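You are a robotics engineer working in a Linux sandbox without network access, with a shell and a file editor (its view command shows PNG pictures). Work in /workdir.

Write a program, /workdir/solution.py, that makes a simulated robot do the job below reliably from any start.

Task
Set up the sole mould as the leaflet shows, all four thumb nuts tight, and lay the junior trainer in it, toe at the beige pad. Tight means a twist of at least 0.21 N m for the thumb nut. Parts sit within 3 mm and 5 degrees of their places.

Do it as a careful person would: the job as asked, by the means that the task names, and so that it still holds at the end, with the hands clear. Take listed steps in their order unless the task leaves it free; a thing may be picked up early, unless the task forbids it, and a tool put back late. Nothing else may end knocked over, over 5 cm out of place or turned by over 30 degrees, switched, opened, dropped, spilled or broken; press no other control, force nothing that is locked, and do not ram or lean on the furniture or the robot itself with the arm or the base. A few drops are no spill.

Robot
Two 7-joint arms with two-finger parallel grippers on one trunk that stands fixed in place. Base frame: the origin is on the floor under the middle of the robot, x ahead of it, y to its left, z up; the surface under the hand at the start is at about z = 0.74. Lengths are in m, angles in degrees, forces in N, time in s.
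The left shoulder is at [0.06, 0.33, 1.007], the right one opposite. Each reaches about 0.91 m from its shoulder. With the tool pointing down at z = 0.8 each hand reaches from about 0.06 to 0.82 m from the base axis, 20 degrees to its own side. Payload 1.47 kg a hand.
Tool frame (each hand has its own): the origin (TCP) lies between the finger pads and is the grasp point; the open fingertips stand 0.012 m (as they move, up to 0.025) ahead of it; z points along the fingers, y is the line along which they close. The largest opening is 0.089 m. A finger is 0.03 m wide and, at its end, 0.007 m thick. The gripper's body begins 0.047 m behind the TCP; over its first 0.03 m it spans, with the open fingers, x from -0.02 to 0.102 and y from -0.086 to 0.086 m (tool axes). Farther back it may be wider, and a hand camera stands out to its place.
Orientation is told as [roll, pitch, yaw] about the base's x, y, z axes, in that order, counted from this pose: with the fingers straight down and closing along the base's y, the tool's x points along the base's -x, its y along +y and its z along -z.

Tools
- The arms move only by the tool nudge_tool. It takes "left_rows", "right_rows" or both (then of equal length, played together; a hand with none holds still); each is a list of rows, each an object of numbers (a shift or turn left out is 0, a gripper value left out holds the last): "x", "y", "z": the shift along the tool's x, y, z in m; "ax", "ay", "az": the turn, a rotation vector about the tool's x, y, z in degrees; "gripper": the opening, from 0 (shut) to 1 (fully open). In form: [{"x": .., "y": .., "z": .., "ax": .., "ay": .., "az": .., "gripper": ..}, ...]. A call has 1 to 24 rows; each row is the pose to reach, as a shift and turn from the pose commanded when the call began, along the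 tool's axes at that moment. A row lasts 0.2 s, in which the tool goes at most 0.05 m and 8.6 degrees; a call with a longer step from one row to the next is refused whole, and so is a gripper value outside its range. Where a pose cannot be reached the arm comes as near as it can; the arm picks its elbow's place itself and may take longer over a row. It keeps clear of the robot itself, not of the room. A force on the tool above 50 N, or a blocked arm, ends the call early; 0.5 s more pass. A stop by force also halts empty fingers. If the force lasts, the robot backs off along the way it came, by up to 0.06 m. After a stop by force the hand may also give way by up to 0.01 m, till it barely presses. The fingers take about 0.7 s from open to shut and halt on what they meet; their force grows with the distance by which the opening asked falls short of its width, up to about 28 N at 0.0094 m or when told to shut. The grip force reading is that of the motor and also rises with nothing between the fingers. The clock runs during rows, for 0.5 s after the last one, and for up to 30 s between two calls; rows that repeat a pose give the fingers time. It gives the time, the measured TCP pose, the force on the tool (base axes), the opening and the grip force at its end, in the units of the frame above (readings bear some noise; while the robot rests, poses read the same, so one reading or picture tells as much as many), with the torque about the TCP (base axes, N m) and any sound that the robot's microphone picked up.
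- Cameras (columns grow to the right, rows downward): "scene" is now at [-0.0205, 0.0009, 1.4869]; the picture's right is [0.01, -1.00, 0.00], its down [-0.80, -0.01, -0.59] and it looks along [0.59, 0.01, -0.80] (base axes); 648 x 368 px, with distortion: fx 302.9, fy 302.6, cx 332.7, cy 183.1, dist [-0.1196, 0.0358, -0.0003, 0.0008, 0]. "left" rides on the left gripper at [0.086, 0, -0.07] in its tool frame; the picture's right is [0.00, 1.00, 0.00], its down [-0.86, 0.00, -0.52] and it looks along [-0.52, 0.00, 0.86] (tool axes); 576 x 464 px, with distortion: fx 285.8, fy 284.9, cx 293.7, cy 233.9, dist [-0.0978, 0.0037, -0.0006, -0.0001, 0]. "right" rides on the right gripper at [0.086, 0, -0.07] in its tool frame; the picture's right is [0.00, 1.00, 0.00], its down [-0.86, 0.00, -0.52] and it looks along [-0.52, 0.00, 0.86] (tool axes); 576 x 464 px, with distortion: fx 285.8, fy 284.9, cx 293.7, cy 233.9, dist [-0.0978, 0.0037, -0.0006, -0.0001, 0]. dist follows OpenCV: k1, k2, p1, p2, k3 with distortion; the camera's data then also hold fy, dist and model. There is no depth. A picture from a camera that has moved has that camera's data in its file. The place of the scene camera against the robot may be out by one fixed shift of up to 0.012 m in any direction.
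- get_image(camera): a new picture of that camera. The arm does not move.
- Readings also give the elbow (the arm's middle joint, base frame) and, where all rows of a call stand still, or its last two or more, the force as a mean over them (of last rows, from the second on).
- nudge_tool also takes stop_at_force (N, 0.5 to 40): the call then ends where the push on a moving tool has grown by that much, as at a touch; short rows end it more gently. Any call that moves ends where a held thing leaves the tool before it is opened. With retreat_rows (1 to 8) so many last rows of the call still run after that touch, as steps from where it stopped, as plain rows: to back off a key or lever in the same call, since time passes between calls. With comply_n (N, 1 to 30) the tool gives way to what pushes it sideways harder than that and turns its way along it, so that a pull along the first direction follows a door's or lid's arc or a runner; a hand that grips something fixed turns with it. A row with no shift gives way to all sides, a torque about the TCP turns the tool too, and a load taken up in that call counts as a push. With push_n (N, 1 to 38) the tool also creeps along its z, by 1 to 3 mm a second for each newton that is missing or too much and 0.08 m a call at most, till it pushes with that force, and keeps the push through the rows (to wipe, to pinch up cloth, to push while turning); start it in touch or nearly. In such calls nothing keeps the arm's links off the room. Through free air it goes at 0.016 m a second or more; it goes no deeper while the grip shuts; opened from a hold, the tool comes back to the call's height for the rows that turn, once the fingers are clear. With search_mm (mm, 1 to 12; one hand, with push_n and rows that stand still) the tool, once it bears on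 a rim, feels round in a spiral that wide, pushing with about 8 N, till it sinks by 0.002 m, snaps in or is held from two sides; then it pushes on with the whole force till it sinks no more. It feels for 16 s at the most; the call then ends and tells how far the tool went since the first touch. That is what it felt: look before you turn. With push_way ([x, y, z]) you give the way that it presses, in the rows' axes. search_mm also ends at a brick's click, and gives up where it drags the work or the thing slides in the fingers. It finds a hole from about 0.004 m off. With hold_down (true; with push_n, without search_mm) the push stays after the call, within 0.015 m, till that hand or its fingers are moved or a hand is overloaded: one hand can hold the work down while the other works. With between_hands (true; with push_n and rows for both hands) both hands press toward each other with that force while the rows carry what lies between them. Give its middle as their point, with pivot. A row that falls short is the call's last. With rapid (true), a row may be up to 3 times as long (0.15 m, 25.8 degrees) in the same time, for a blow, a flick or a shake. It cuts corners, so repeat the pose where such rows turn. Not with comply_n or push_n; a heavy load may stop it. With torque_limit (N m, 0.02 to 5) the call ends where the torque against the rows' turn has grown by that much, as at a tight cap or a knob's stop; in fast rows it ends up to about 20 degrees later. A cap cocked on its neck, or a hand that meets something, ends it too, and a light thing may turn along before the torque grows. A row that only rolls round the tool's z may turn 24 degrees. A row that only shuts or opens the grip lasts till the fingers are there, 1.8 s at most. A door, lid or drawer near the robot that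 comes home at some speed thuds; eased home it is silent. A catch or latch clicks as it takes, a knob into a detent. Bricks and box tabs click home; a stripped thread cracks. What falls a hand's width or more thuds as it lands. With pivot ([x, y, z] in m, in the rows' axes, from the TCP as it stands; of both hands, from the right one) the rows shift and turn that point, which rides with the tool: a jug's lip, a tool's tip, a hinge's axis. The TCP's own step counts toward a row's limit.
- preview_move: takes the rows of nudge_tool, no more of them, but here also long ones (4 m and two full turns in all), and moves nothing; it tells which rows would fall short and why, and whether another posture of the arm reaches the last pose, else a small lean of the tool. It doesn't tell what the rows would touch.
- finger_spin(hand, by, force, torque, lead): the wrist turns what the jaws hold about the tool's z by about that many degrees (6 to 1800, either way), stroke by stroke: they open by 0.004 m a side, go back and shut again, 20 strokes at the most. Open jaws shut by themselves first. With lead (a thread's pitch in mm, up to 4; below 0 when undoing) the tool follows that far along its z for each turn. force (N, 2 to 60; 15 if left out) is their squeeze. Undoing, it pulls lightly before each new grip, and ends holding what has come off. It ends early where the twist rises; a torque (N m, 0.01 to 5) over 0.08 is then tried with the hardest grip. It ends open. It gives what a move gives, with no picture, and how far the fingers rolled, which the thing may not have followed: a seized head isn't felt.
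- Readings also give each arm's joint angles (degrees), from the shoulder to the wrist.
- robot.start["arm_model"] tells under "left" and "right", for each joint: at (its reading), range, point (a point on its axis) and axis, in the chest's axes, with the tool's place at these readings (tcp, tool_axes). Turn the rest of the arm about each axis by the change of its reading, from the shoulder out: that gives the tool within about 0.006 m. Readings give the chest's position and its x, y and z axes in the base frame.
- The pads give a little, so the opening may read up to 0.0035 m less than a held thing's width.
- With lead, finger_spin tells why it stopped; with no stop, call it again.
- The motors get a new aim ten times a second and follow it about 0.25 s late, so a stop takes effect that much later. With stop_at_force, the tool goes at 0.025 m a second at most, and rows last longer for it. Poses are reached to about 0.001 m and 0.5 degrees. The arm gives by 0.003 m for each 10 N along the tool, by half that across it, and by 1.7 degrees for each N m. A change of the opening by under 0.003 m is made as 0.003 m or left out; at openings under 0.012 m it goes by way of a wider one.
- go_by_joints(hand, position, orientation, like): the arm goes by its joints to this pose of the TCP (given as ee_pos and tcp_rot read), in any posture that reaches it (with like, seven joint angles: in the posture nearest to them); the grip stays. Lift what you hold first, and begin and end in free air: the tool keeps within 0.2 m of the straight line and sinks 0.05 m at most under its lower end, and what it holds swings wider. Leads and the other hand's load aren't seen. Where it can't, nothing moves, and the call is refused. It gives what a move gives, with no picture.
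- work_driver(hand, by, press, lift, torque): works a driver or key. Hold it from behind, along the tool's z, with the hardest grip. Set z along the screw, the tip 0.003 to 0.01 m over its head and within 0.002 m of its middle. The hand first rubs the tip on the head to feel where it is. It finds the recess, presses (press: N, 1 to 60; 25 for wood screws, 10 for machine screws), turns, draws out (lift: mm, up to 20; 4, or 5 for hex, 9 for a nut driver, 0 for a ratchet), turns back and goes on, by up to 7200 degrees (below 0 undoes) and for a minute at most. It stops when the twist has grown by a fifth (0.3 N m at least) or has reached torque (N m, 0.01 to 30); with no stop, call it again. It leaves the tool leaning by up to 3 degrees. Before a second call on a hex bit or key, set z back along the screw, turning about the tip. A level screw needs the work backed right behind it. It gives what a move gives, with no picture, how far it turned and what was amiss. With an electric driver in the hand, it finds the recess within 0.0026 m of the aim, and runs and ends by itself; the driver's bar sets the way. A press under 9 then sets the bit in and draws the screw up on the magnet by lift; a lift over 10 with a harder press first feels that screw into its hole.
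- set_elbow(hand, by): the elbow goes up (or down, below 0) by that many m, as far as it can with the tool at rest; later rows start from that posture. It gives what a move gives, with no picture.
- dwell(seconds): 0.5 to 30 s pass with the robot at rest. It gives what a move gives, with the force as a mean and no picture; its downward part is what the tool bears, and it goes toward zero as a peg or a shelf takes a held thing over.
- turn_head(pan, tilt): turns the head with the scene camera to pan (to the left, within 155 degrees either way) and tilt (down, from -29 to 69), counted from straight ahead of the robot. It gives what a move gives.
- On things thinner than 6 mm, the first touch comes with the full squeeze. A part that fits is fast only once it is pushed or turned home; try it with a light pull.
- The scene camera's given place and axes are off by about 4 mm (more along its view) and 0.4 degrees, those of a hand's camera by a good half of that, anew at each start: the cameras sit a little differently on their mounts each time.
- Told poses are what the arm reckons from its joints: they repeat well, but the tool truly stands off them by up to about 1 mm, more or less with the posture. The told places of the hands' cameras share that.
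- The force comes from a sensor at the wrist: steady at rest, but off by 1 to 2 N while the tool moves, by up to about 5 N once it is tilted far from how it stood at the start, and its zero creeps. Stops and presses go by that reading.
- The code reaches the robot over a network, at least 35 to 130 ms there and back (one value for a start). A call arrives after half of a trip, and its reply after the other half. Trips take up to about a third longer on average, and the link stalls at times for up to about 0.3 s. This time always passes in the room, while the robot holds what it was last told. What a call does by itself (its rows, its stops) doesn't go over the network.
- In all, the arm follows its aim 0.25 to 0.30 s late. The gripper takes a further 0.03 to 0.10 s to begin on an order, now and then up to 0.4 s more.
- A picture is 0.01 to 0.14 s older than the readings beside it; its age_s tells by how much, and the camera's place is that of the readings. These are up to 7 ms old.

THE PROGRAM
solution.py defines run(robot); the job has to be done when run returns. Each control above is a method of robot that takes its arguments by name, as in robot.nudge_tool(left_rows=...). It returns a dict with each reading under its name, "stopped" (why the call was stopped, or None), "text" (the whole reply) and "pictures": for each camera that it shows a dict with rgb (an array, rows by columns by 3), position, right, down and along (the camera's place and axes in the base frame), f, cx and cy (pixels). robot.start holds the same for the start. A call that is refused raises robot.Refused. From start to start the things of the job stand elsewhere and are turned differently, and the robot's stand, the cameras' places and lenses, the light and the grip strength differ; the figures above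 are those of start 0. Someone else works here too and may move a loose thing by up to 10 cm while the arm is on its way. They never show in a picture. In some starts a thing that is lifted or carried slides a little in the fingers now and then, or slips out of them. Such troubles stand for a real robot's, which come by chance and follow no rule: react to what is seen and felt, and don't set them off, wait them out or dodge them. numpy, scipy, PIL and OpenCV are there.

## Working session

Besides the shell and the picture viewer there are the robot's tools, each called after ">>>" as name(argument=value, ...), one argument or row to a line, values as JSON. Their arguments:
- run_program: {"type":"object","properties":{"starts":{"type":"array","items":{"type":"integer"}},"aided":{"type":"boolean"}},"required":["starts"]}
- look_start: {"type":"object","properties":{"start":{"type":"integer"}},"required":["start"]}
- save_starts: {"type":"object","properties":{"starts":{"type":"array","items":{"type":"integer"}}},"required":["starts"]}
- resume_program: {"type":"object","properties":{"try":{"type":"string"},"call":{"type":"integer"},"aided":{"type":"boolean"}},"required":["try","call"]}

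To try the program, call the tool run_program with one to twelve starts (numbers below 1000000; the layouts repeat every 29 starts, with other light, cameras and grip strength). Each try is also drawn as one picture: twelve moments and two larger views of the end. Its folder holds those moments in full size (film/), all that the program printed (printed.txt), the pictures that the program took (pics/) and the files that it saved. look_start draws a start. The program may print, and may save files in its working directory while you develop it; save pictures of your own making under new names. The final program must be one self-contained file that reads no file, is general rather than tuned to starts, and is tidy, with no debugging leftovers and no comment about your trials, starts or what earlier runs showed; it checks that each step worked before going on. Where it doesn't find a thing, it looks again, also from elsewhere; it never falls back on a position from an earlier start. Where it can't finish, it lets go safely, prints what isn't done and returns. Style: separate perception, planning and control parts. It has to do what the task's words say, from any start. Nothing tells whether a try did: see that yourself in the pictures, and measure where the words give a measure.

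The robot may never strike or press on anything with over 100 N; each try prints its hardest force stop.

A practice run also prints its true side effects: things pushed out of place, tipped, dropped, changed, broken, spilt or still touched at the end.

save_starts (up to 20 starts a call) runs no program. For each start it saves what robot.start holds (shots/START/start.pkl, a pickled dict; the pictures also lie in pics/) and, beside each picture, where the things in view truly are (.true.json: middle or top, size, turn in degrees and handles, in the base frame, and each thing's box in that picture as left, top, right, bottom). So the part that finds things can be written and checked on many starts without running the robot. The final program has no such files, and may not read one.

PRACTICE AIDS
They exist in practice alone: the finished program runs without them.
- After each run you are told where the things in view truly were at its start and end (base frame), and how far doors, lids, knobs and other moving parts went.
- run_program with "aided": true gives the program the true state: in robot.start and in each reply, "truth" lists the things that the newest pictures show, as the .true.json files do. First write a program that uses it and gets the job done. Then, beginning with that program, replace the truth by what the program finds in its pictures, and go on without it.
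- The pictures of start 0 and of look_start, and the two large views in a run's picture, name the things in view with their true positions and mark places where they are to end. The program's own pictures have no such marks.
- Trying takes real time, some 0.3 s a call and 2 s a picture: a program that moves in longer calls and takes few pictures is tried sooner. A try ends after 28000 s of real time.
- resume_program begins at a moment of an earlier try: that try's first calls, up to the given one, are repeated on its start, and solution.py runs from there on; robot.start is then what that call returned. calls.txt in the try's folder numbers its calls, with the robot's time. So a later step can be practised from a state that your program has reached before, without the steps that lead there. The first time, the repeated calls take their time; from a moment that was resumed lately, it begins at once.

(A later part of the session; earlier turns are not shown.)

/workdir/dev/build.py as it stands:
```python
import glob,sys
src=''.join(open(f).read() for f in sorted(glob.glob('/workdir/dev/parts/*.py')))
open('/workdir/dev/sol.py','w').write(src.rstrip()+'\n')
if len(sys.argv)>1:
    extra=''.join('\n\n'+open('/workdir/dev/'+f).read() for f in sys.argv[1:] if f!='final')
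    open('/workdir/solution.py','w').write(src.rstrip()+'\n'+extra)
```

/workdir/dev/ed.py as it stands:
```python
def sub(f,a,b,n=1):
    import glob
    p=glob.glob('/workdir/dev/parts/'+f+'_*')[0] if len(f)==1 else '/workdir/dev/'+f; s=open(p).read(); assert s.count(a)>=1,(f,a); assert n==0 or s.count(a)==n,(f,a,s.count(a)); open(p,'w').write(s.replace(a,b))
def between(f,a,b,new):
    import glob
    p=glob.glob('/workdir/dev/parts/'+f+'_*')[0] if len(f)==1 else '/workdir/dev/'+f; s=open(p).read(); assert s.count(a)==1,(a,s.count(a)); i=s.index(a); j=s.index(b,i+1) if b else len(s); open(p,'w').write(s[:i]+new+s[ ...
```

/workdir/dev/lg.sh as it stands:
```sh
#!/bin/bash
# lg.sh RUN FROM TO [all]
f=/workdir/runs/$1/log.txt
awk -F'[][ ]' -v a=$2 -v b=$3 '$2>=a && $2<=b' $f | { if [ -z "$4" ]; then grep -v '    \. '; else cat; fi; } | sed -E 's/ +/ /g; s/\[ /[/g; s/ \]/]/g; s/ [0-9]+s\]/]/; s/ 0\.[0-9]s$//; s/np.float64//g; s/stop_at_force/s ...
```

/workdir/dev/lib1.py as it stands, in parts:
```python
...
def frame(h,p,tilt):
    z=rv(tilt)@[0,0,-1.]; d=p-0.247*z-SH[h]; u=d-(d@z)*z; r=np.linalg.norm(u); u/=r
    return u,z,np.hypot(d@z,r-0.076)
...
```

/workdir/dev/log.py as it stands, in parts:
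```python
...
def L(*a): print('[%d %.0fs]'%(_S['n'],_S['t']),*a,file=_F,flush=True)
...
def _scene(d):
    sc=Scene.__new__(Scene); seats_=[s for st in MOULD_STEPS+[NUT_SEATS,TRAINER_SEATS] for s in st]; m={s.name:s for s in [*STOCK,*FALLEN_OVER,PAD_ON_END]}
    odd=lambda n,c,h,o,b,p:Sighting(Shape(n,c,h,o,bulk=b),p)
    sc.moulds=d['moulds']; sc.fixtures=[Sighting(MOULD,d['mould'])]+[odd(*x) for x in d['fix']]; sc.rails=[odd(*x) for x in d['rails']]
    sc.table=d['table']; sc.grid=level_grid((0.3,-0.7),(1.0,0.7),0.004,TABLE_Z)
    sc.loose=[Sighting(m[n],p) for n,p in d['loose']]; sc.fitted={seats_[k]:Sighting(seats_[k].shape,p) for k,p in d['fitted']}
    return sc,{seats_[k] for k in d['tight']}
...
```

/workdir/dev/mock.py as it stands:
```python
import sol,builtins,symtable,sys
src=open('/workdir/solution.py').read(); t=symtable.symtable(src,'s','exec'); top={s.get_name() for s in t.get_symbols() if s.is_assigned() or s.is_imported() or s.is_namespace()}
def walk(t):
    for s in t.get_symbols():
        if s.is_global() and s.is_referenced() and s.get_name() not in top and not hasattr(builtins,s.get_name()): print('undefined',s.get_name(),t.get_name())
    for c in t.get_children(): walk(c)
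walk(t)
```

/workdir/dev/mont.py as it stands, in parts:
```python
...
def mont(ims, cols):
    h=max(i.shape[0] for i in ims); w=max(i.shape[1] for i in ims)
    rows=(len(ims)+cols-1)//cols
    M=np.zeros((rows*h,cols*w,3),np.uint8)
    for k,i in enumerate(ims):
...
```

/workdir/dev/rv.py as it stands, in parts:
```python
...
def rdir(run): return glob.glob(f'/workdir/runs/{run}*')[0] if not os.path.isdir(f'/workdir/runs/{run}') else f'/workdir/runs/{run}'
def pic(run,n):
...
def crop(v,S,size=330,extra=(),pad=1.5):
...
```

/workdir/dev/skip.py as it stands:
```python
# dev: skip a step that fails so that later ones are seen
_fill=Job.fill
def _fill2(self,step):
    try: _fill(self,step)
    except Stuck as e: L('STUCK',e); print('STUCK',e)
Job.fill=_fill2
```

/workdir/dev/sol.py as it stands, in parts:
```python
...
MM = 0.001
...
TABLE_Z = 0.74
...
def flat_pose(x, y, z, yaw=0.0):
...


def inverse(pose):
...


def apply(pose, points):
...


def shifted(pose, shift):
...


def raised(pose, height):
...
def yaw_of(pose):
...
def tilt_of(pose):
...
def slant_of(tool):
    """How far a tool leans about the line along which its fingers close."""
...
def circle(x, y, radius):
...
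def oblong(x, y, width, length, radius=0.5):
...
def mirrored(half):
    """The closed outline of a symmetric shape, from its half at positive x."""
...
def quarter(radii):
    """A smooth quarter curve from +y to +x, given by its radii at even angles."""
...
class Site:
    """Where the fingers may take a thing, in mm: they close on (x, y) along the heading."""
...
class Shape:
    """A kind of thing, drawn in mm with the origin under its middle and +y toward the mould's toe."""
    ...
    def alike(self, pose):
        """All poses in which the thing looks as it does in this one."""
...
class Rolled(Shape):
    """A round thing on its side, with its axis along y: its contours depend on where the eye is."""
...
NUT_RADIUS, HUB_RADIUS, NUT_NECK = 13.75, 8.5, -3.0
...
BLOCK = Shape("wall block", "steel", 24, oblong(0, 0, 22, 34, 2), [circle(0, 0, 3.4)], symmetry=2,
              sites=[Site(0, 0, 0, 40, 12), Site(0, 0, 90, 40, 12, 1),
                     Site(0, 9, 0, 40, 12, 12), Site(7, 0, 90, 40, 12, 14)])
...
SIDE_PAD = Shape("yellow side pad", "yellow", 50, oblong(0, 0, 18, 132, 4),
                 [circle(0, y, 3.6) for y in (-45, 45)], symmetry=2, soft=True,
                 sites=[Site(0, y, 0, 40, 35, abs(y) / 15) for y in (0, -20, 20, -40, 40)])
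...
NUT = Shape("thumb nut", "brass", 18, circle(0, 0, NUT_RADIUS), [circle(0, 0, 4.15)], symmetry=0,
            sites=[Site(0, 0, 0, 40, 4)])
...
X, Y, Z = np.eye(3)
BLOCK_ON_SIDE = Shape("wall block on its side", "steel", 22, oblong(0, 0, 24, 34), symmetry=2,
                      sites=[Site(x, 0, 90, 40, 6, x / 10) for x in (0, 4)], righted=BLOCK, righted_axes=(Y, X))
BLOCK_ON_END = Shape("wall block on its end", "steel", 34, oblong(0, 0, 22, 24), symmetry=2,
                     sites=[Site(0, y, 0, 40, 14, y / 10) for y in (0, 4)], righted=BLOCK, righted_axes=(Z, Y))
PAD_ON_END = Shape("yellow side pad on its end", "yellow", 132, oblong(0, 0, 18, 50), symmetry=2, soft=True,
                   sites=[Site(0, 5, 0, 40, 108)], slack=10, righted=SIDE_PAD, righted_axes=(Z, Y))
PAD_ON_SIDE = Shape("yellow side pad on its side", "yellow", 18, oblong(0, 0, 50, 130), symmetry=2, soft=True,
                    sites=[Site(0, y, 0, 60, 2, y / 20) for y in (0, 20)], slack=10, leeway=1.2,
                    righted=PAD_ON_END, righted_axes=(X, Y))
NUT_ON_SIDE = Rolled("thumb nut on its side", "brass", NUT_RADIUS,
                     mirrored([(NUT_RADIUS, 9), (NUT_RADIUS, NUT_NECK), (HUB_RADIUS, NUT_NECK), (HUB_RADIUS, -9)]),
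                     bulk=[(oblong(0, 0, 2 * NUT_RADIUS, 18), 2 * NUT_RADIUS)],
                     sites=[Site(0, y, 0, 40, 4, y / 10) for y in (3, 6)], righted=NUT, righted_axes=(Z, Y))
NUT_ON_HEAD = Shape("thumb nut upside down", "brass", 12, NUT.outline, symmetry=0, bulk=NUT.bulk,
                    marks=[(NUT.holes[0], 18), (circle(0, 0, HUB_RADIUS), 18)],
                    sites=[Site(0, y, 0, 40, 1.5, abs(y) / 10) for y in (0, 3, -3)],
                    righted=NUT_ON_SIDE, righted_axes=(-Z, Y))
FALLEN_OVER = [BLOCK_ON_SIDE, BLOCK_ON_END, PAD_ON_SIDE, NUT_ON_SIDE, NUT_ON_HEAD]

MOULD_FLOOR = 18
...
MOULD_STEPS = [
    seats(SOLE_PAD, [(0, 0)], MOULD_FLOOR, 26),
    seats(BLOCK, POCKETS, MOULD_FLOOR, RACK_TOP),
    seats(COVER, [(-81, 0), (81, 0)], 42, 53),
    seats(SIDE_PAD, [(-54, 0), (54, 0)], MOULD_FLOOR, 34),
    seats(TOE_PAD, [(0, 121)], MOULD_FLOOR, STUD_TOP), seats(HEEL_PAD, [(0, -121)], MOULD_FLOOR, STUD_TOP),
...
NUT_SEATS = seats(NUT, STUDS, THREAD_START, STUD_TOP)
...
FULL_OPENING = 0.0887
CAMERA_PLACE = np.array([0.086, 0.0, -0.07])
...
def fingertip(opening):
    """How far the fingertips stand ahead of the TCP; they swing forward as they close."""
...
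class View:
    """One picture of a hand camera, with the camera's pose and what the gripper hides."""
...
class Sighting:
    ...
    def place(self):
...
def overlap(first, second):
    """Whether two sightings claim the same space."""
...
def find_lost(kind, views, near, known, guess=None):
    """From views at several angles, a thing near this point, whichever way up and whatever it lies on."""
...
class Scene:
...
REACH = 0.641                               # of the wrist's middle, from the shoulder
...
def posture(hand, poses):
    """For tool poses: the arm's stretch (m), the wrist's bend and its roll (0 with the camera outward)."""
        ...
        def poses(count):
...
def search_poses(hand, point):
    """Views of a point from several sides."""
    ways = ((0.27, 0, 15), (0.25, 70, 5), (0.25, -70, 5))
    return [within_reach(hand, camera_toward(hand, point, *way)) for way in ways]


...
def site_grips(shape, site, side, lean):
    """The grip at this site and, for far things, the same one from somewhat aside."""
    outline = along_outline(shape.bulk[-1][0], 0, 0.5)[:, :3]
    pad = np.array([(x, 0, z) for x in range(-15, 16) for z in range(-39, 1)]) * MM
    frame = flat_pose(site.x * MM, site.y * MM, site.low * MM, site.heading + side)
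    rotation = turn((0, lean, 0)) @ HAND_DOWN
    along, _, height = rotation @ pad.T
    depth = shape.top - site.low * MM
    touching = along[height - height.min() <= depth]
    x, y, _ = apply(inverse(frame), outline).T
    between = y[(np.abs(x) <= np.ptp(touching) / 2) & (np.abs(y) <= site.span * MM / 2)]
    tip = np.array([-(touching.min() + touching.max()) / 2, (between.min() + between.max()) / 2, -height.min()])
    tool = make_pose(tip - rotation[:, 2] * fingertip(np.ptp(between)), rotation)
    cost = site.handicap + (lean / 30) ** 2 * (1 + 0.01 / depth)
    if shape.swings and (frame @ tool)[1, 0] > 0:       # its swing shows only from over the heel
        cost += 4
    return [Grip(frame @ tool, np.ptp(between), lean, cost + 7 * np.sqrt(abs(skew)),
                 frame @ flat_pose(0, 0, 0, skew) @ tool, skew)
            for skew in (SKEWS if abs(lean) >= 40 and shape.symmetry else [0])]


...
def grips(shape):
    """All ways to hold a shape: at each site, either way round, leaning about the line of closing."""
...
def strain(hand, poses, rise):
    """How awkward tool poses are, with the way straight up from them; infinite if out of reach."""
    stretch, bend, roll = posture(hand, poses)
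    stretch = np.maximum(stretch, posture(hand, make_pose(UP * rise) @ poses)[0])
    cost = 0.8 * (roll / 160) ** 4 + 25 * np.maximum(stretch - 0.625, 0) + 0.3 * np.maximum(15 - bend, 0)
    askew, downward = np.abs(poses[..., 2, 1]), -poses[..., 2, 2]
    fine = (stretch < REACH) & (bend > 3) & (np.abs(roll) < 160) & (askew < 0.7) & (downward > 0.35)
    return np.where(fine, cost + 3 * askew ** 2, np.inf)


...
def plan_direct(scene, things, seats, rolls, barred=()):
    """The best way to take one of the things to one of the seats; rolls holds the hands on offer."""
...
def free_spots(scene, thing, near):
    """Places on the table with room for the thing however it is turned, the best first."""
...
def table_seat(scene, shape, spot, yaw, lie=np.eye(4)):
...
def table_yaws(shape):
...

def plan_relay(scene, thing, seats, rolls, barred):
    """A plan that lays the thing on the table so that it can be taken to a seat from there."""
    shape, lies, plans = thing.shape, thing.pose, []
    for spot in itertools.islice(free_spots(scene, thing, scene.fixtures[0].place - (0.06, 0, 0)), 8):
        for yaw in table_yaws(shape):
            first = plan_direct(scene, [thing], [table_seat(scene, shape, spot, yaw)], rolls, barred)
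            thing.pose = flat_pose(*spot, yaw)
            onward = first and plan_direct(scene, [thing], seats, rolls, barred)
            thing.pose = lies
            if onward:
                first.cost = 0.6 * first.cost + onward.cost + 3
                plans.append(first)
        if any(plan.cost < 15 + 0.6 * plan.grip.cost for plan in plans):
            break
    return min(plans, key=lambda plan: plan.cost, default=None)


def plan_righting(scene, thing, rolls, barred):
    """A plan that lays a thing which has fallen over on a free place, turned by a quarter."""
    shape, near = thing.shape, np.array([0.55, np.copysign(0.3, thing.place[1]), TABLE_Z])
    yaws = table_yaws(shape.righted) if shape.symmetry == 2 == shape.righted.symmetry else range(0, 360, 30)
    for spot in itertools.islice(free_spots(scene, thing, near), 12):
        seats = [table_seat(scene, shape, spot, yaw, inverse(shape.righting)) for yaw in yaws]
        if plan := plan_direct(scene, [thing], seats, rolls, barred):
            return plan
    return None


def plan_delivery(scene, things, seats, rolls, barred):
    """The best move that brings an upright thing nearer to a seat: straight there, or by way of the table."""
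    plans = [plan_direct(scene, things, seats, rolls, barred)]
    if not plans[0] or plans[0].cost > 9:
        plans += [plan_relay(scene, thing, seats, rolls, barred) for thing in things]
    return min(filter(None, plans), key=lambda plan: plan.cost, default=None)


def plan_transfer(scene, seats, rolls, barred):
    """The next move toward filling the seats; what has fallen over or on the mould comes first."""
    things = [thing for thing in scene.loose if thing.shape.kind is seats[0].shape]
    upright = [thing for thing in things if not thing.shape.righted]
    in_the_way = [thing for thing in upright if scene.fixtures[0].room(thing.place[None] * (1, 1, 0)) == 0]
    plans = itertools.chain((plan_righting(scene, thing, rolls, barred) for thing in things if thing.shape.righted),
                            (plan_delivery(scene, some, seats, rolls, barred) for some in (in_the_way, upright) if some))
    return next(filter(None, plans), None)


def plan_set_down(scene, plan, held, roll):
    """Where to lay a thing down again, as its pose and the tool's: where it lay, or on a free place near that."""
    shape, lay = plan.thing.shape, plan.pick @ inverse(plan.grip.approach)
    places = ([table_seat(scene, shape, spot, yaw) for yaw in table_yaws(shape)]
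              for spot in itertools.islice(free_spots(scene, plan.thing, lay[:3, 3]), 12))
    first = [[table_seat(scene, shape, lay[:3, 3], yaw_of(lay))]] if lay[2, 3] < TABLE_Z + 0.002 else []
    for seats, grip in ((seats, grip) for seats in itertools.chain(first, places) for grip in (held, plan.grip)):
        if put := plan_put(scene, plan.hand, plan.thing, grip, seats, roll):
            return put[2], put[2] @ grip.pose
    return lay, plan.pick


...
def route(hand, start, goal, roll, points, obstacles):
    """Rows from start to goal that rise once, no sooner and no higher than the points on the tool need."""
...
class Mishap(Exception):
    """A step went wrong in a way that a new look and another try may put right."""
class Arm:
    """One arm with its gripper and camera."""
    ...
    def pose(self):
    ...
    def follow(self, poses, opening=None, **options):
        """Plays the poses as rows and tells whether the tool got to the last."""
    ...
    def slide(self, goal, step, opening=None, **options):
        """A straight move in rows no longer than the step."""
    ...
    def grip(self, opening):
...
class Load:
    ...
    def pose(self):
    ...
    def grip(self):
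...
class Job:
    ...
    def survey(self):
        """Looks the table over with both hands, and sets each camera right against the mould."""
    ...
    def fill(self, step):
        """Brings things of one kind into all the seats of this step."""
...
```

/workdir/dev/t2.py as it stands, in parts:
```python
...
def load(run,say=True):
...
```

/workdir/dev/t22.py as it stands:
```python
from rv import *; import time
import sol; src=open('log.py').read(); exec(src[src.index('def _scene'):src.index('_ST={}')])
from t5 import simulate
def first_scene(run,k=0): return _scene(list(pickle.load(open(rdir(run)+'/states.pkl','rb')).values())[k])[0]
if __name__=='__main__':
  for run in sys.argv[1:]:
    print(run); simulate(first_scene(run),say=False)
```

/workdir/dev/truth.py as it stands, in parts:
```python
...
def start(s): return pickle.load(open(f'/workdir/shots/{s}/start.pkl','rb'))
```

```bash
cd /workdir/dev; cat > /tmp/e82.py <<'E'
from ed import *
sub('e','''    cost = site.handicap + (lean / 30)''','''    if shape.righted:       # the fingers have to clear the table after the quarter turn as well
        up = frame[:3, :3].T @ shape.righted_axes[1]
        corners = apply(inverse(shape.righting) @ frame, tip + pad[[39, -1]] @ rotation.T)
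        if up @ rotation[:, 2] < 0:
            tool = shifted(tool, up * max(0.001 - corners[:, 2].min(), 0))
    cost = site.handicap + (lean / 30)''')
between('e','def plan_relay(','def plan_set_down(','''def plan_righting(scene, thing, rolls, barred):
    """A plan that lays a thing which has fallen over on a free place, turned by a quarter."""
    shape, near = thing.shape, np.array([0.55, np.copysign(0.3, thing.place[1]), TABLE_Z])
    for spot in itertools.islice(free_spots(scene, thing, near), 12):
        seats = [table_seat(scene, shape, spot, yaw, inverse(shape.righting)) for yaw in range(0, 360, 30)]
        if plan := plan_direct(scene, [thing], seats, rolls, barred):
            return plan
    return None


def plan_onward(scene, things, seats, rolls, barred):
    if things[0].shape.righted:
        return plan_righting(scene, things[0], rolls, barred)
    return plan_direct(scene, things, seats, rolls, barred)


def plan_relay(scene, thing, seats, rolls, barred):
    """A plan that lays the thing on the table where there is a good way onward for it."""
    shape, lies, plans = thing.shape, thing.pose, []
    for spot in itertools.islice(free_spots(scene, thing, scene.fixtures[0].place - (0.06, 0, 0)), 12):
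        for yaw in table_yaws(shape):
            first = plan_direct(scene, [thing], [table_seat(scene, shape, spot, yaw)], rolls, barred)
            thing.pose = flat_pose(*spot, yaw)
            onward = first and plan_onward(scene, [thing], seats, rolls, barred)
            thing.pose = lies
            if onward:
                first.cost = 0.6 * first.cost + onward.cost + 3
                plans.append(first)
        if any(plan.cost < 15 + 0.6 * plan.grip.cost for plan in plans):
            break
    return min(plans, key=lambda plan: plan.cost, default=None)


def plan_transfer(scene, seats, rolls, barred):
    """The next move toward filling the seats; what has fallen over or on the mould comes first."""
    loose = [thing for thing in scene.loose if thing.shape.kind is seats[0].shape]
    upright = [thing for thing in loose if not thing.shape.righted]
    amiss = [[thing] for thing in loose if thing.shape.righted or overlap(thing, scene.fixtures[0], flat=True)]
    for things in filter(None, amiss + [upright]):
        plans = [plan_onward(scene, things, seats, rolls, barred)]
        if not plans[0] or plans[0].cost > 9:
            plans += [plan_relay(scene, thing, seats, rolls, barred) for thing in things]
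        if any(plans):
            return min(filter(None, plans), key=lambda plan: plan.cost)
    return None


''')
sub('e','overlap(thing, scene.fixtures[0], flat=True)','thing.place[2] > TABLE_Z + 0.015')
sub('e','what has fallen over or on the mould comes first','what has fallen over or on something comes first')
between('b','BLOCK_ON_SIDE = ','FALLEN_OVER','''BLOCK_ON_SIDE = Shape("wall block on its side", "steel", 22, oblong(0, 0, 24, 34), symmetry=2,
                      sites=[Site(0, 0, 90, 40, 2), Site(0, 0, 90, 40, 10, 1), Site(0, 0, 0, 40, 10)],
                      righted=BLOCK, righted_axes=(Y, X))
BLOCK_ON_END = Shape("wall block on its end", "steel", 34, oblong(0, 0, 22, 24), symmetry=2,
                     sites=[Site(0, 0, 0, 40, 8), Site(0, 0, 0, 40, 20, 1), Site(0, 0, 90, 40, 20)],
                     righted=BLOCK, righted_axes=(Z, Y))
PAD_ON_END = Shape("yellow side pad on its end", "yellow", 132, oblong(0, 0, 18, 50), symmetry=2, soft=True,
                   sites=[Site(0, 5, 0, 40, 100)], slack=10, righted=SIDE_PAD, righted_axes=(Z, Y))
PAD_ON_SIDE = Shape("yellow side pad on its side", "yellow", 18, oblong(0, 0, 50, 130), symmetry=2, soft=True,
                    sites=[Site(0, y, 0, 60, 2, y / 20) for y in (0, 20, 40)], slack=10, leeway=1.2,
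                    righted=PAD_ON_END, righted_axes=(X, Y))
NUT_ON_SIDE = Rolled("thumb nut on its side", "brass", NUT_RADIUS,
                     mirrored([(NUT_RADIUS, 9), (NUT_RADIUS, NUT_NECK), (HUB_RADIUS, NUT_NECK), (HUB_RADIUS, -9)]),
                     bulk=[(oblong(0, 0, 2 * NUT_RADIUS, 18), 2 * NUT_RADIUS)],
                     sites=[Site(0, 3, 0, 40, 1.5), Site(0, 3, 0, 40, 7, 1)], righted=NUT, righted_axes=(Z, Y))
NUT_ON_HEAD = Shape("thumb nut upside down", "brass", 12, NUT.outline, symmetry=0, bulk=NUT.bulk,
                    marks=[(NUT.holes[0], 18), (circle(0, 0, HUB_RADIUS), 18)], sites=[Site(0, 0, 0, 40, 1)],
                    righted=NUT_ON_SIDE, righted_axes=(-Z, Y))
''')
E
./py /tmp/e82.py; python3 build.py; python3 mock.py; cat > /tmp/q7.py <<'E'
from t22 import *
ims=[]
for sh in FALLEN_OVER+[PAD_ON_END]:
    im=np.full((300,300,3),255,np.uint8); up=np.array(sh.righted_axes[1]); sc=3.5 if sh.extent<.03 and sh.top<.1 else 1.3
    pt=lambda P:np.column_stack([130+P@up*1000*sc,280-P[:,2]*1000*sc]).astype(np.int32)
    for u,w in pt(sh.hull): cv2.circle(im,(u,w),1,(0,0,0),-1)
    for g,col in zip([g for g in grips(sh) if not g.skew and abs(g.lean) in(32,55) and g.pose[:3,2]@up<-.3 and (g.lean in(-32,55))][:2],((0,0,255),(255,0,0))):
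        t=fingertip(g.width); cv2.polylines(im,[pt(apply(g.pose,[(-.015,0,t),(.015,0,t),(.015,0,t-.039),(-.015,0,t-.039)]))],True,col); print(sh.name,g.lean,g.width,round(g.cost,1))
    ims.append(im)
cv2.imwrite('/workdir/tmp/b.png',mont(ims,6))
for h,p in (('left',(0.55,0.3,0.74)),('left',(0.76,0.3,0.74))):
    for P in search_poses(h,np.array(p)):
        c=apply(P,CAMERA_PLACE)-p; print(c.round(3),np.degrees(np.arctan2(np.hypot(*c[:2]),c[2])).round())
E
./py /tmp/q7.py; ./py /tmp/q5.py; python3 - <<'E'
import cv2,numpy as np
a,b=cv2.imread('/workdir/tmp/a.png'),cv2.imread('/workdir/tmp/b.png'); b=cv2.resize(b,(a.shape[1],b.shape[0]*a.shape[1]//b.shape[1]),interpolation=cv2.INTER_AREA); cv2.imwrite('/workdir/tmp/a.png',np.vstack([a,b]))
E
```

```text
wall block on its side 55 0.034 5.0
wall block on its side -32 0.034 1.7
wall block on its end -32 0.022000000000000002 1.6
wall block on its end 55 0.022000000000000002 4.7
yellow side pad on its side -32 0.05000000000000001 1.8
yellow side pad on its side 55 0.05000000000000001 5.5
thumb nut on its side -32 0.027500000000000004 2.1
thumb nut on its side 55 0.027500000000000004 6.1
thumb nut upside down -32 0.02743462513183368 2.2
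thumb nut upside down 55 0.02743462513183368 6.4
yellow side pad on its end -32 0.01800000000000001 1.5
yellow side pad on its end 55 0.01800000000000001 4.4
[0.   0.   0.27] 0.0
[ 0.01 -0.04  0.25] 10.0
[0.02 0.04 0.25] 10.0
[0.   0.   0.27] 0.0
[ 0.01 -0.04  0.25] 10.0
[0.02 0.04 0.25] 10.0
[array([ 757.,  313., 1085.]), array([ 773.,  272., 1062.]), array([ 772.,  353., 1062.])]
wall block on its side [757.02 301.37 740.  ] -1.7019011547963494 0.020387801244640253 0.8728070175438597 3.029608964920044Traceback (most recent call last):
  File "/tmp/q5.py", line 12, in <module>
    t=time.time(); p=plan_righting(sc,s,{'left':0,'right':0},()); tool=p.goal@p.grip.pose
                                                                       ^^^^^^
AttributeError: 'NoneType' object has no attribute 'goal'
```

View /workdir/tmp/a.png

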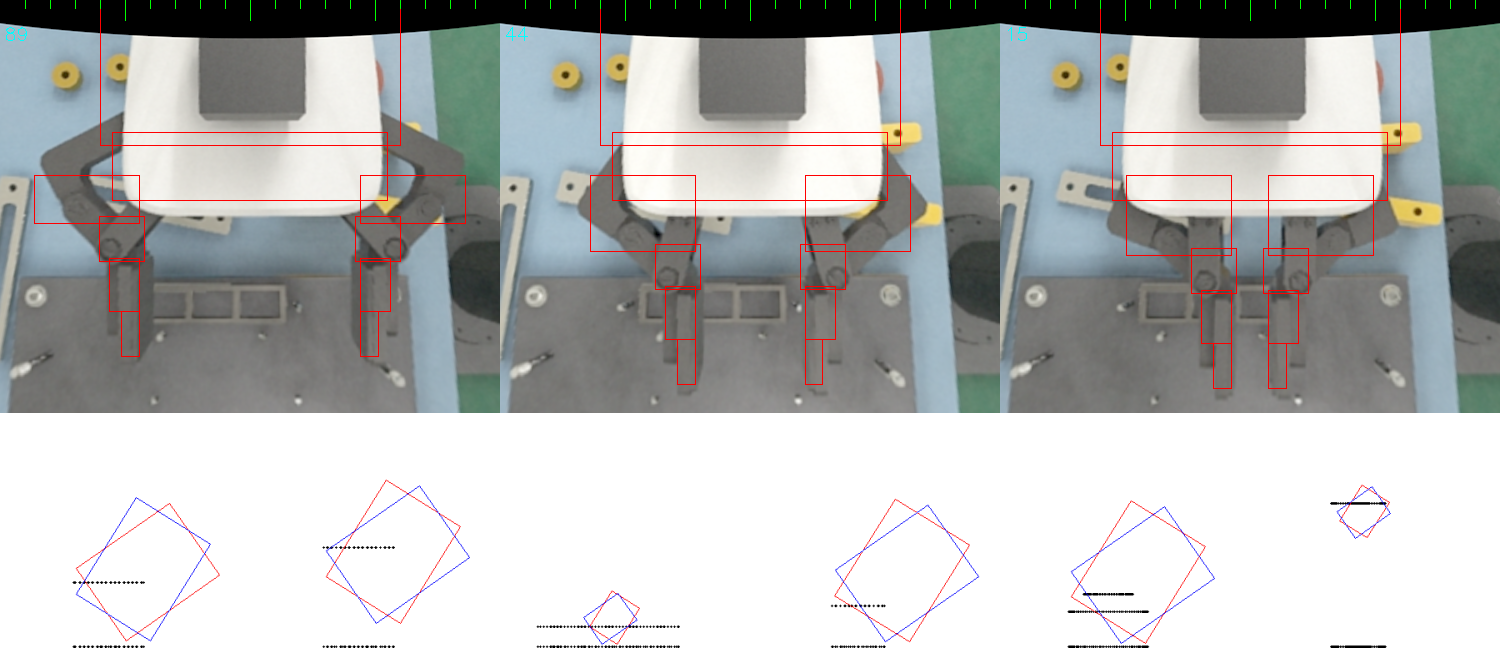

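```bash
cd /workdir/dev; cat > /tmp/e83.py <<'E'
from ed import *
sub('d','ways = ((0.27, 0, 15), (0.25, 70, 5), (0.25, -70, 5))','ways = ((0.24, 70, -10), (0.24, 0, 15), (0.24, -70, -10))')
sub('e','up * max(0.001 - corners[:, 2].min(), 0))','up * max((2 - shape.give) * MM - corners[:, 2].min(), 0))')
sub('b','''                    righted=NUT_ON_SIDE,''','''                    give=3, righted=NUT_ON_SIDE,''')
E
./py /tmp/e83.py; python3 build.py; cat > /tmp/q5.py <<'E'
from t22 import *; from t22 import _scene
run='021_start1'; ST=pickle.load(open(rdir(run)+'/states.pkl','rb')); ims=[]
def chain(sc,s,seats_):
    while s.shape.righted:
        t=time.time(); p=plan_transfer(sc,seats_,{'left':0,'right':0},())
        if not p or p.thing is not s: print('   NO PLAN',s.shape.name,'%.1fs'%(time.time()-t)); return
        tool=p.goal@p.grip.pose
        print('  ',s.shape.name,p.hand,p.grip.lean,p.grip.skew,round(p.cost,1),p.goal[:3,3]*1000,'put slant %.0f'%slant_of(tool),np.round(posture(p.hand,p.pick),2),np.round(posture(p.hand,tool),2),'%.1fs'%(time.time()-t))
        s.pose=p.goal
        if tilt_of(p.goal)>45: s.pose=min((a@s.shape.righting for a in s.shape.alike(p.goal)),key=tilt_of); s.shape=s.shape.righted
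if __name__=='__main__':
  for kind,hand,ns,k0,k1,near in ((BLOCK,'left',(122,124,126),107,107,(0.76,0.31)),(NUT,'right',(486,488,490),471,471,(0.74,-0.265))):
    d=ST[k0]; sc=_scene(d)[0]; mount,col=d['arms'][hand]
    T=min((t for t in sc.loose if t.shape is kind),key=lambda t:np.linalg.norm(t.place[:2]-((0.7927,0.362) if kind is BLOCK else (0.7415,-0.265)))); sc.loose.remove(T)
    V=[View(pic(run,n),FULL_OPENING,mount,col) for n in ns]
    t=time.time(); s=find_lost(kind,V,np.r_[near,TABLE_Z],sc.things); print(s.shape.name,s.place*1000,yaw_of(s.pose),tilt_of(s.pose),s.support,time.time()-t)
    ims+=[crop(v,[s],220,pad=2) for v in V]
    sc.loose.append(s); chain(sc,s,MOULD_STEPS[1][-1:] if kind is BLOCK else NUT_SEATS)
  sc=_scene(ST[309])[0]; s=[t for t in sc.loose if t.shape is SIDE_PAD][0]; s.shape=PAD_ON_SIDE; chain(sc,s,MOULD_STEPS[3])
  cv2.imwrite('/workdir/tmp/a.png',mont(ims,6))
E
./py /tmp/q5.py
```

```text
wall block on its side [757.02 301.37 740.  ] -1.7019011547963494 0.020387801244640253 0.8728070175438597 3.061945915222168
   wall block on its side left 0 0 5.7 [684. 168. 740.] put slant -0 [ 0.62 62.65 -0.66] [  0.57  51.7  -74.55] 22.7s
   wall block on its side left -32 0 2.5 [516. 273. 752.] put slant 58 [  0.62  76.22 -65.49] [  0.43  47.02 112.6 ] 0.5s
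thumb nut upside down [ 684.66 -268.42  739.7 ] 0.24955970083716203 0.0496391479733223 0.8973180076628353 0.37849950790405273
   thumb nut upside down right -24 0 4.7 [ 551.68 -307.99  753.69] put slant 66 [   0.47   16.68 -135.15] [  0.39  25.17 108.48] 1.2s
   thumb nut on its side right 0 0 4.9 [496.2  163.93 739.98] put slant 0 [ 0.41 33.26 63.31] [ 0.58 54.44 48.48] 31.1s
   thumb nut on its side left -24 0 1.7 [544.   258.25 749.  ] put slant 66 [  0.51  67.4  -17.96] [  0.46  51.13 112.89] 0.1s
   yellow side pad on its side right -24 0 1.4 [ 543.71 -283.98  805.94] put slant 66 [ 0.46 62.23 14.72] [  0.38  30.98 103.79] 0.2s
   yellow side pad on its end right -32 0 2.0 [ 580.07 -357.41  764.94] put slant 58 [  0.56  90.69 -22.86] [  0.38  28.11 104.96] 0.2s
```

View /workdir/tmp/a.png

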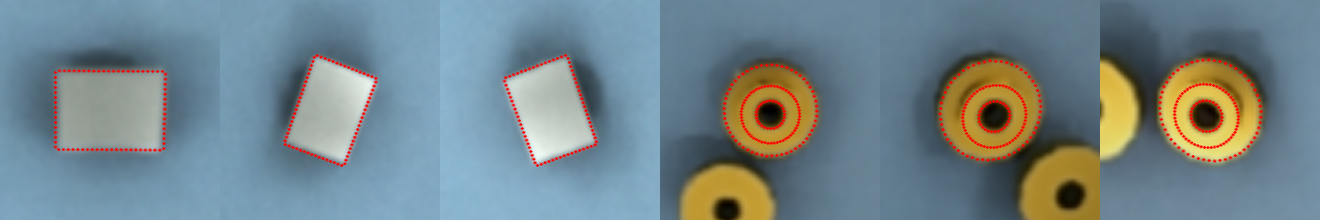

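```bash
cd /workdir/dev; cat > /tmp/e84.py <<'E'
from ed import *
sub('e','''    askew, downward = np.abs(poses[..., 2, 1]), -poses[..., 2, 2]
    fine = (stretch < REACH) & (bend > 3) & (np.abs(roll) < 160) & (askew < 0.7) & (downward > 0.35)
    return np.where(fine, cost + 3 * askew ** 2, np.inf)
''','''    askew, downward, camera = np.abs(poses[..., 2, 1]), -poses[..., 2, 2], poses[..., 2, :] @ (0.102, 0, -0.047, 1)
    fine = (stretch < REACH) & (bend > 3) & (np.abs(roll) < 160) & (askew < 0.7) & (downward > 0.5) & (camera > TABLE_Z)
    return np.where(fine, cost + 3 * askew ** 2, np.inf)
''')
E
./py /tmp/e84.py; cat > drop.py <<'E'
# dev: lets things go in mid-carry to practise the recovery
_MOST=45; _LONG=1500; _PD=globals().get('_PD',0.5); _DONE={}; _RNG=[]
STATIONS_ALL=STATIONS
_search=Job.search
def _search2(self,kind,last_seen=None):
    global STATIONS
    STATIONS=sorted(STATIONS_ALL,key=lambda s:np.linalg.norm(s-last_seen.place))[:2] if last_seen else STATIONS_ALL
    _search(self,kind,last_seen)
Job.search=_search2
_travel=Arm.travel
def _travel2(self,goal,points,obstacles,opening=None):
    job=_S['job']; load=job.load
    if not _RNG: _RNG.append(np.random.default_rng(int(abs(self.robot.start['left_ee_pos'][1])*1e4)+globals().get('_SEED',0)))
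    if load and load.plan.seat.entry and _DONE.get(load.plan.seat.shape,-1)<len(job.scene.fitted):
        _DONE[load.plan.seat.shape]=len(job.scene.fitted)
        if _RNG[0].random()<_PD:
            rows=route(self.hand,self.aim,goal,self.roll,points,obstacles); k=int(_RNG[0].integers(0,len(rows)))
            rows=(rows+rows[-1:]*3)[:k+4]
            if len(rows)>24: self.follow(rows[:-20]); rows=rows[-20:]
            self.follow(rows,[0]*(len(rows)-4)+[load.width+0.012]*4); self.grip(load.width+0.012); self.slide(raised(self.aim,0.03),0.015)
            L('TESTDROP',load.shape.name,'at',(rows[-3]@load.hold)[:3,3]*1000)
            if load.shape.top>0.03: self.slide(raised(self.aim,0.03),0.015)
            raise Mishap('--- test drop')
    _travel(self,goal,points,obstacles,opening)
Arm.travel=_travel2
Job.tighten=lambda self,seat:None
E
cat > x_few.py <<'E'
_PD=1.0
def _do(self):
    self.survey()
    for step in (MOULD_STEPS[1][1::2],MOULD_STEPS[3],NUT_SEATS[1:]): self.fill(step)
Job.do=_do
E
python3 build.py log.py skip.py drop.py x_few.py; python3 mock.py; ./py /tmp/q5.py | cut -c1-60,130-
```

```text
wall block on its side [757.02 301.37 740.  ] -1.70190115479
   wall block on its side left 0 0 5.7 [684. 168. 740.] put 
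   wall block on its side left -32 0 2.5 [516. 273. 752.] pu
thumb nut upside down [ 684.66 -268.42  739.7 ] 0.2495597008
   thumb nut upside down right 0 0 5.6 [496.19 159.93 739.98
   thumb nut upside down left -32 0 2.6 [548.5  283.79 753.7
   thumb nut on its side left -32 0 2.5 [550.88 283.91 749. 
   yellow side pad on its side right -32 0 2.2 [ 543.71 -283s
   yellow side pad on its end right -32 0 2.0 [ 580.07 -357.] 0.1s
```

>>> run_program(
  starts=[0,2,6,9],
  aided=true,
)

```text
start 0: the program ran to its end; ended at 938 s after 449 calls; force stops 0; side effects: none; picture: runs/023_start0/film.png
truly, at the start (base frame, m): brown sole pad middle [0.495, -0.24, 0.745], turned -90.0 degrees; wall block middle [0.766, 0.233, 0.752], turned 3.0 degrees; wall block middle [0.767, 0.29, 0.752], turned -146.0 degrees; wall block middle [0.889, 0.321, 0.752], turned -23.0 degrees; wall block middle [0.502, 0.534, 0.752], turned -100.0 degrees; wall block middle [0.351, 0.391, 0.752], turned -170.0 degrees; wall block middle [0.833, 0.401, 0.752], turned -77.0 degrees; slotted cover middle [0.759, -0.054, 0.744], turned 175.0 degrees; slotted cover middle [0.623, -0.115, 0.744], turned -102.0 degrees; yellow side pad middle [0.419, -0.109, 0.765], turned -99.0 degrees; yellow side pad middle [0.433, -0.17, 0.765], turned -87.0 degrees; grey heel pad middle [0.397, 0.288, 0.761], turned 179.0 degrees; beige toe pad middle [0.599, 0.27, 0.761], turned -138.0 degrees; heel clamp plate middle [0.441, 0.424, 0.755], turned -92.0 degrees; toe clamp plate middle [0.637, 0.567, 0.743], turned -27.0 degrees; junior trainer middle [0.575, -0.391, 0.791], turned -59.0 degrees
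truly, at the end (base frame, m): brown sole pad middle [0.495, -0.24, 0.745], turned -90.0 degrees; wall block middle [0.513, -0.022, 0.77], turned -90.0 degrees; wall block middle [0.767, 0.288, 0.752], turned -146.0 degrees; wall block middle [0.889, 0.321, 0.752], turned -23.0 degrees; wall block middle [0.598, -0.021, 0.77], turned -90.0 degrees; wall block middle [0.554, 0.141, 0.77], turned 90.0 degrees; wall block middle [0.75, 0.332, 0.752], turned -104.0 degrees; slotted cover middle [0.759, -0.054, 0.744], turned 175.0 degrees; slotted cover middle [0.623, -0.115, 0.744], turned -102.0 degrees; yellow side pad middle [0.548, 0.015, 0.783], turned 90.0 degrees; yellow side pad middle [0.433, -0.17, 0.765], turned -87.0 degrees; grey heel pad middle [0.397, 0.288, 0.761], turned 179.0 degrees; beige toe pad middle [0.599, 0.27, 0.761], turned -138.0 degrees; heel clamp plate middle [0.441, 0.424, 0.755], turned -92.0 degrees; toe clamp plate middle [0.637, 0.567, 0.743], turned -27.0 degrees; junior trainer middle [0.575, -0.391, 0.791], turned -59.0 degrees
STUCK a yellow side pad was not found
STUCK a thumb nut could not be put in
Not done: sole pad not in place, wall block not in place, slotted cover not in place, yellow side pad not in place, beige toe pad not in place, grey heel pad not in place, toe clamp plate not in place, heel clamp plate not in place, thumb nut not in place, junior trainer not in place, thumb nut not tight.
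t=938 calls 449 cpu 135 [(43, 'wall block has been moved'), (45, 'wall block has been moved'), (56, 'test drop'), (92, 'test drop'), (128, 'test drop'), (168, 'test drop'), (180, 'yellow side pad has been moved'), (203, 'yellow side pad on its side did not ')]

start 2: the program ran to its end; ended at 958 s after 395 calls; force stops 0; side effects: none; picture: runs/023_start2/film.png
truly, at the start (base frame, m): brown sole pad middle [0.474, -0.208, 0.745], turned -100.0 degrees; wall block middle [0.732, 0.274, 0.752], turned -149.0 degrees; wall block middle [0.71, 0.583, 0.752], turned -4.0 degrees; wall block middle [0.771, 0.124, 0.752], turned 27.0 degrees; wall block middle [0.592, 0.585, 0.752], turned -42.0 degrees; wall block middle [0.529, 0.615, 0.752], turned 49.0 degrees; wall block middle [0.754, 0.417, 0.752], turned -101.0 degrees; slotted cover middle [0.627, -0.055, 0.744], turned -96.0 degrees; slotted cover middle [0.628, -0.12, 0.744], turned -91.0 degrees; yellow side pad middle [0.433, -0.042, 0.765], turned -85.0 degrees; yellow side pad middle [0.454, -0.113, 0.765], turned -102.0 degrees; grey heel pad middle [0.417, 0.312, 0.761], turned -77.0 degrees; beige toe pad middle [0.619, 0.286, 0.761], turned 87.0 degrees; heel clamp plate middle [0.41, 0.527, 0.754], turned 103.0 degrees; toe clamp plate middle [0.593, 0.448, 0.755], turned 27.0 degrees; junior trainer middle [0.546, -0.351, 0.791], turned 103.0 degrees
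truly, at the end (base frame, m): brown sole pad middle [0.474, -0.208, 0.745], turned -100.0 degrees; wall block middle [0.732, 0.274, 0.752], turned -149.0 degrees; wall block middle [0.598, 0.029, 0.77], turned -90.0 degrees; wall block middle [0.771, 0.124, 0.752], turned 27.0 degrees; wall block middle [0.555, 0.191, 0.77], turned -91.0 degrees; wall block middle [0.529, 0.615, 0.752], turned 49.0 degrees; wall block middle [0.513, 0.029, 0.77], turned -90.0 degrees; slotted cover middle [0.627, -0.055, 0.744], turned -96.0 degrees; slotted cover middle [0.628, -0.12, 0.744], turned -91.0 degrees; yellow side pad middle [0.555, 0.164, 0.783], turned -90.0 degrees; yellow side pad middle [0.556, 0.056, 0.783], turned -90.0 degrees; grey heel pad middle [0.417, 0.312, 0.761], turned -77.0 degrees; beige toe pad middle [0.565, 0.301, 0.761], turned 88.0 degrees; heel clamp plate middle [0.41, 0.527, 0.754], turned 103.0 degrees; toe clamp plate middle [0.593, 0.448, 0.755], turned 27.0 degrees; junior trainer middle [0.546, -0.351, 0.791], turned 103.0 degrees
STUCK no hand can take the thumb nut
Not done: sole pad not in place, wall block not in place, slotted cover not in place, beige toe pad not in place, grey heel pad not in place, toe clamp plate not in place, heel clamp plate not in place, thumb nut not in place, junior trainer not in place, thumb nut not tight.
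t=958 calls 395 cpu 478 [(50, 'test drop'), (61, 'wall block has been moved'), (95, 'test drop'), (131, 'test drop'), (168, 'test drop'), (206, 'test drop'), (244, 'test drop'), (280, 'test drop')]

start 6: the program ran to its end; ended at 1259 s after 540 calls; force stops 0; side effects: none; picture: runs/023_start6/film.png
truly, at the start (base frame, m): brown sole pad middle [0.495, -0.29, 0.745], turned -90.0 degrees; wall block middle [0.749, 0.178, 0.752], turned 4.0 degrees; wall block middle [0.732, 0.421, 0.752], turned 172.0 degrees; wall block middle [0.702, 0.485, 0.752], turned -46.0 degrees; wall block middle [0.711, 0.324, 0.752], turned -167.0 degrees; wall block middle [0.686, 0.169, 0.752], turned 138.0 degrees; wall block middle [0.687, 0.232, 0.752], turned 19.0 degrees; slotted cover middle [0.686, -0.14, 0.744], turned -87.0 degrees; slotted cover middle [0.69, -0.209, 0.744], turned -93.0 degrees; yellow side pad middle [0.415, -0.153, 0.765], turned -81.0 degrees; yellow side pad middle [0.517, -0.207, 0.765], turned -95.0 degrees; grey heel pad middle [0.414, 0.224, 0.761], turned -100.0 degrees; beige toe pad middle [0.583, 0.218, 0.761], turned -71.0 degrees; heel clamp plate middle [0.432, 0.417, 0.75], turned -18.0 degrees; toe clamp plate middle [0.595, 0.372, 0.755], turned -98.0 degrees; junior trainer middle [0.498, -0.47, 0.791], turned 146.0 degrees
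truly, at the end (base frame, m): brown sole pad middle [0.495, -0.29, 0.745], turned -90.0 degrees; wall block middle [0.598, -0.071, 0.77], turned 90.0 degrees; wall block middle [0.673, 0.186, 0.752], turned 30.0 degrees; wall block middle [0.573, 0.138, 0.751], turned 110.0 degrees; wall block middle [0.514, -0.072, 0.77], turned 90.0 degrees; wall block middle [0.555, 0.091, 0.77], turned 90.0 degrees; wall block middle [0.545, -0.175, 0.751], turned 44.0 degrees; slotted cover middle [0.686, -0.14, 0.744], turned -87.0 degrees; slotted cover middle [0.69, -0.209, 0.744], turned -93.0 degrees; yellow side pad middle [0.555, -0.044, 0.783], turned -90.0 degrees; yellow side pad middle [0.506, 0.065, 0.783], turned -167.0 degrees; grey heel pad middle [0.414, 0.224, 0.761], turned -100.0 degrees; beige toe pad middle [0.582, 0.218, 0.761], turned -73.0 degrees; heel clamp plate middle [0.432, 0.417, 0.75], turned -18.0 degrees; toe clamp plate middle [0.595, 0.372, 0.755], turned -98.0 degrees; junior trainer middle [0.498, -0.47, 0.791], turned 146.0 degrees
STUCK a yellow side pad was not found
STUCK a thumb nut could not be put in
Not done: sole pad not in place, wall block not in place, slotted cover not in place, yellow side pad not in place, beige toe pad not in place, grey heel pad not in place, toe clamp plate not in place, heel clamp plate not in place, thumb nut not in place, junior trainer not in place, thumb nut not tight.
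t=1259 calls 540 cpu 428 [(51, 'test drop'), (93, 'test drop'), (131, 'test drop'), (144, 'wall block has been moved'), (179, 'test drop'), (218, 'test drop'), (238, 'yellow side pad on its side did not '), (258, 'yellow side pad on its side did not ')]

start 9: the program ran to its end; ended at 1394 s after 575 calls; force stops 0; side effects: mould side pad on the floor; picture: runs/023_start9/film.png
truly, at the start (base frame, m): brown sole pad middle [0.529, -0.241, 0.745], turned -90.0 degrees; wall block middle [0.845, 0.367, 0.752], turned -175.0 degrees; wall block middle [0.746, 0.257, 0.752], turned 57.0 degrees; wall block middle [0.785, 0.2, 0.752], turned -110.0 degrees; wall block middle [0.751, 0.444, 0.752], turned 64.0 degrees; wall block middle [0.725, 0.582, 0.752], turned 161.0 degrees; wall block middle [0.601, 0.525, 0.752], turned -105.0 degrees; slotted cover middle [0.647, -0.086, 0.744], turned -91.0 degrees; slotted cover middle [0.723, -0.165, 0.744], turned -91.0 degrees; yellow side pad middle [0.466, -0.06, 0.765], turned 94.0 degrees; yellow side pad middle [0.471, -0.137, 0.765], turned -94.0 degrees; grey heel pad middle [0.442, 0.278, 0.761], turned -96.0 degrees; beige toe pad middle [0.602, 0.263, 0.761], turned -122.0 degrees; heel clamp plate middle [0.464, 0.439, 0.755], turned -93.0 degrees; toe clamp plate middle [0.604, 0.433, 0.755], turned -93.0 degrees; junior trainer middle [0.578, -0.41, 0.791], turned 178.0 degrees
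truly, at the end (base frame, m): brown sole pad middle [0.529, -0.241, 0.745], turned -90.0 degrees; wall block middle [0.845, 0.367, 0.752], turned -175.0 degrees; wall block middle [0.642, 0.19, 0.752], turned 78.0 degrees; wall block middle [0.647, -0.022, 0.77], turned -90.0 degrees; wall block middle [0.751, 0.444, 0.752], turned 64.0 degrees; wall block middle [0.605, 0.141, 0.77], turned 90.0 degrees; wall block middle [0.563, -0.021, 0.77], turned -89.0 degrees; slotted cover middle [0.647, -0.086, 0.744], turned -91.0 degrees; slotted cover middle [0.723, -0.165, 0.744], turned -91.0 degrees; yellow side pad middle [0.325, -0.141, 0.009], turned 1.0 degrees; yellow side pad middle [0.605, 0.006, 0.783], turned -90.0 degrees; grey heel pad middle [0.442, 0.278, 0.761], turned -96.0 degrees; beige toe pad middle [0.602, 0.263, 0.761], turned -122.0 degrees; heel clamp plate middle [0.464, 0.439, 0.755], turned -93.0 degrees; toe clamp plate middle [0.604, 0.433, 0.755], turned -93.0 degrees; junior trainer middle [0.578, -0.41, 0.791], turned 178.0 degrees
STUCK a yellow side pad was not found
STUCK a thumb nut could not be put in
Not done: sole pad not in place, wall block not in place, slotted cover not in place, yellow side pad not in place, beige toe pad not in place, grey heel pad not in place, toe clamp plate not in place, heel clamp plate not in place, thumb nut not in place, junior trainer not in place, thumb nut not tight.
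t=1394 calls 575 cpu 452 [(50, 'test drop'), (86, 'test drop'), (126, 'test drop'), (171, 'test drop'), (209, 'test drop'), (236, 'yellow side pad on its end has been '), (252, 'yellow side pad has been moved'), (270, 'yellow side pad has been moved')]
```

```bash
cd /workdir/dev; cat > dl.sh <<'E'
#!/bin/bash
# dl.sh RUN FROM TO : compact story
./lg.sh $1 ${2:-0} ${3:-9999} | grep -E "PLAN|MISHAP|STUCK|LOST|NONE|TESTDROP|Error" | grep -v "test drop" | sed -E 's/ skew 0//; s/ open \+[0-9]+//; s/ tilt 0\.[0-9]//g; s/([0-9]+)\.[0-9]*([] ])/\1\2/g; s/ at \[[^]]*\] lean/ L/; s/ -> (\[[^]]*\]) yaw -?[0-9]+/ >\1/; s/(wall|thumb|yellow side|slotted|junior) //g; s/ left / l /; s/ right / r /; s/LOST\? [a-z]+( [a-z]+ (pad|plate))? /? /; s/ shown [0-9.]+//; s/vs truth/Δ/; s/check .*LOST/lost/' | cut -c1-${W:-120}
E
chmod +x dl.sh; sed -i 's/sup %.2f shown %.2f'"'"'%(r.support,r.shown),_true(r.shape/sup %.0f'"'"'%(100*r.support),_true(r.shape/' log.py; W=190 ./dl.sh 023_start0 50 260 | cut -c1-125
```

```text
[56] TESTDROP block at [562 345 795]
[65] ? block [567 403 740] yaw 70 sup 0 Δ [-1 -0 0] 0 tilt 0 3.3s
[65] PLAN block l L 0 cost 0 [349 390 739] yaw 11 >[553 141 758].1
[81] PLAN block l L 16 cost 0 [831 402 739] yaw 103 >[596 -20 757].1
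[92] TESTDROP block at [753 260 789]
[101] ? block [747 332 740] yaw 76 sup 0 Δ [-2 0 0] 0 tilt 0 2.7s
[101] PLAN block l L -16 cost 1 [765 233 739] yaw 3 >[512 -20 757].1
[117] PLAN block l L 16 cost 1 [567 403 740] yaw 70 >[596 -20 757].9
[128] TESTDROP block at [593 18 805]
[138] ? block [589 90 758] yaw 90 tilt 1 sup 0 Δ [-0 0 0] 0 tilt 0 17.7s
[138] PLAN block l L 16 cost 0 [589 90 758] yaw 90 tilt 1 >[596 -20 757].1
[156] PLAN pad l L 0 cost 0 [418 -107 739] yaw 81 >[554 6 757].1
[167] TESTDROP pad at [554 6 804]
[177] ? pad [464 -131 762] yaw 97 tilt 5 sup 0 Δ [30 35 22] 4 tilt 0 9.4s
[177] PLAN pad r L 0 cost 0 [464 -131 762] yaw 97 tilt 5 >[554 6 757].0
[180] lost ['pad']
[180] MISHAP the pad has been moved
[186] ? not found near [464 -131 740] 5.2s
[193] ? pad on its side [539 24 767] yaw 89 tilt 23 sup 0 Δ [0 0 0] 0 tilt 113 9.4s
[193] PLAN pad on its side l L 40 skew 36 cost 33 [539 24 767] yaw 89 tilt 23 >[752 444 740] RELAY 2.4s
[203] MISHAP the pad on its side did not come up
[213] ? pad [462 -134 759] yaw 91 tilt 4 sup 0 Δ [29 33 19] -1 tilt 0 6.6s
[213] PLAN pad r L 0 cost 0 [462 -134 759] yaw 91 tilt 4 >[554 6 757].0
[217] lost ['pad']
[217] MISHAP the pad has been moved
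[223] ? not found near [462 -134 740] 6.0s
[230] ? not found near [450 0 740] 6.6s
[237] ? not found near [450 -270 740] 4.2s
[237] STUCK a pad was not found
[237] PLAN nut r L 0 cost 0 [751 -339 739] yaw 0 >[406 30 812].0
[248] TESTDROP nut at [724 -311 803]
[257] ? nut upside down [801 -327 739] yaw 0 sup 0 Δ [96 -85 -0] -21 tilt 0
[257] PLAN nut upside down r L -32 cost 2 [801 -327 739] yaw 0 >[531 -327 753] tilt 90 RELAY
```

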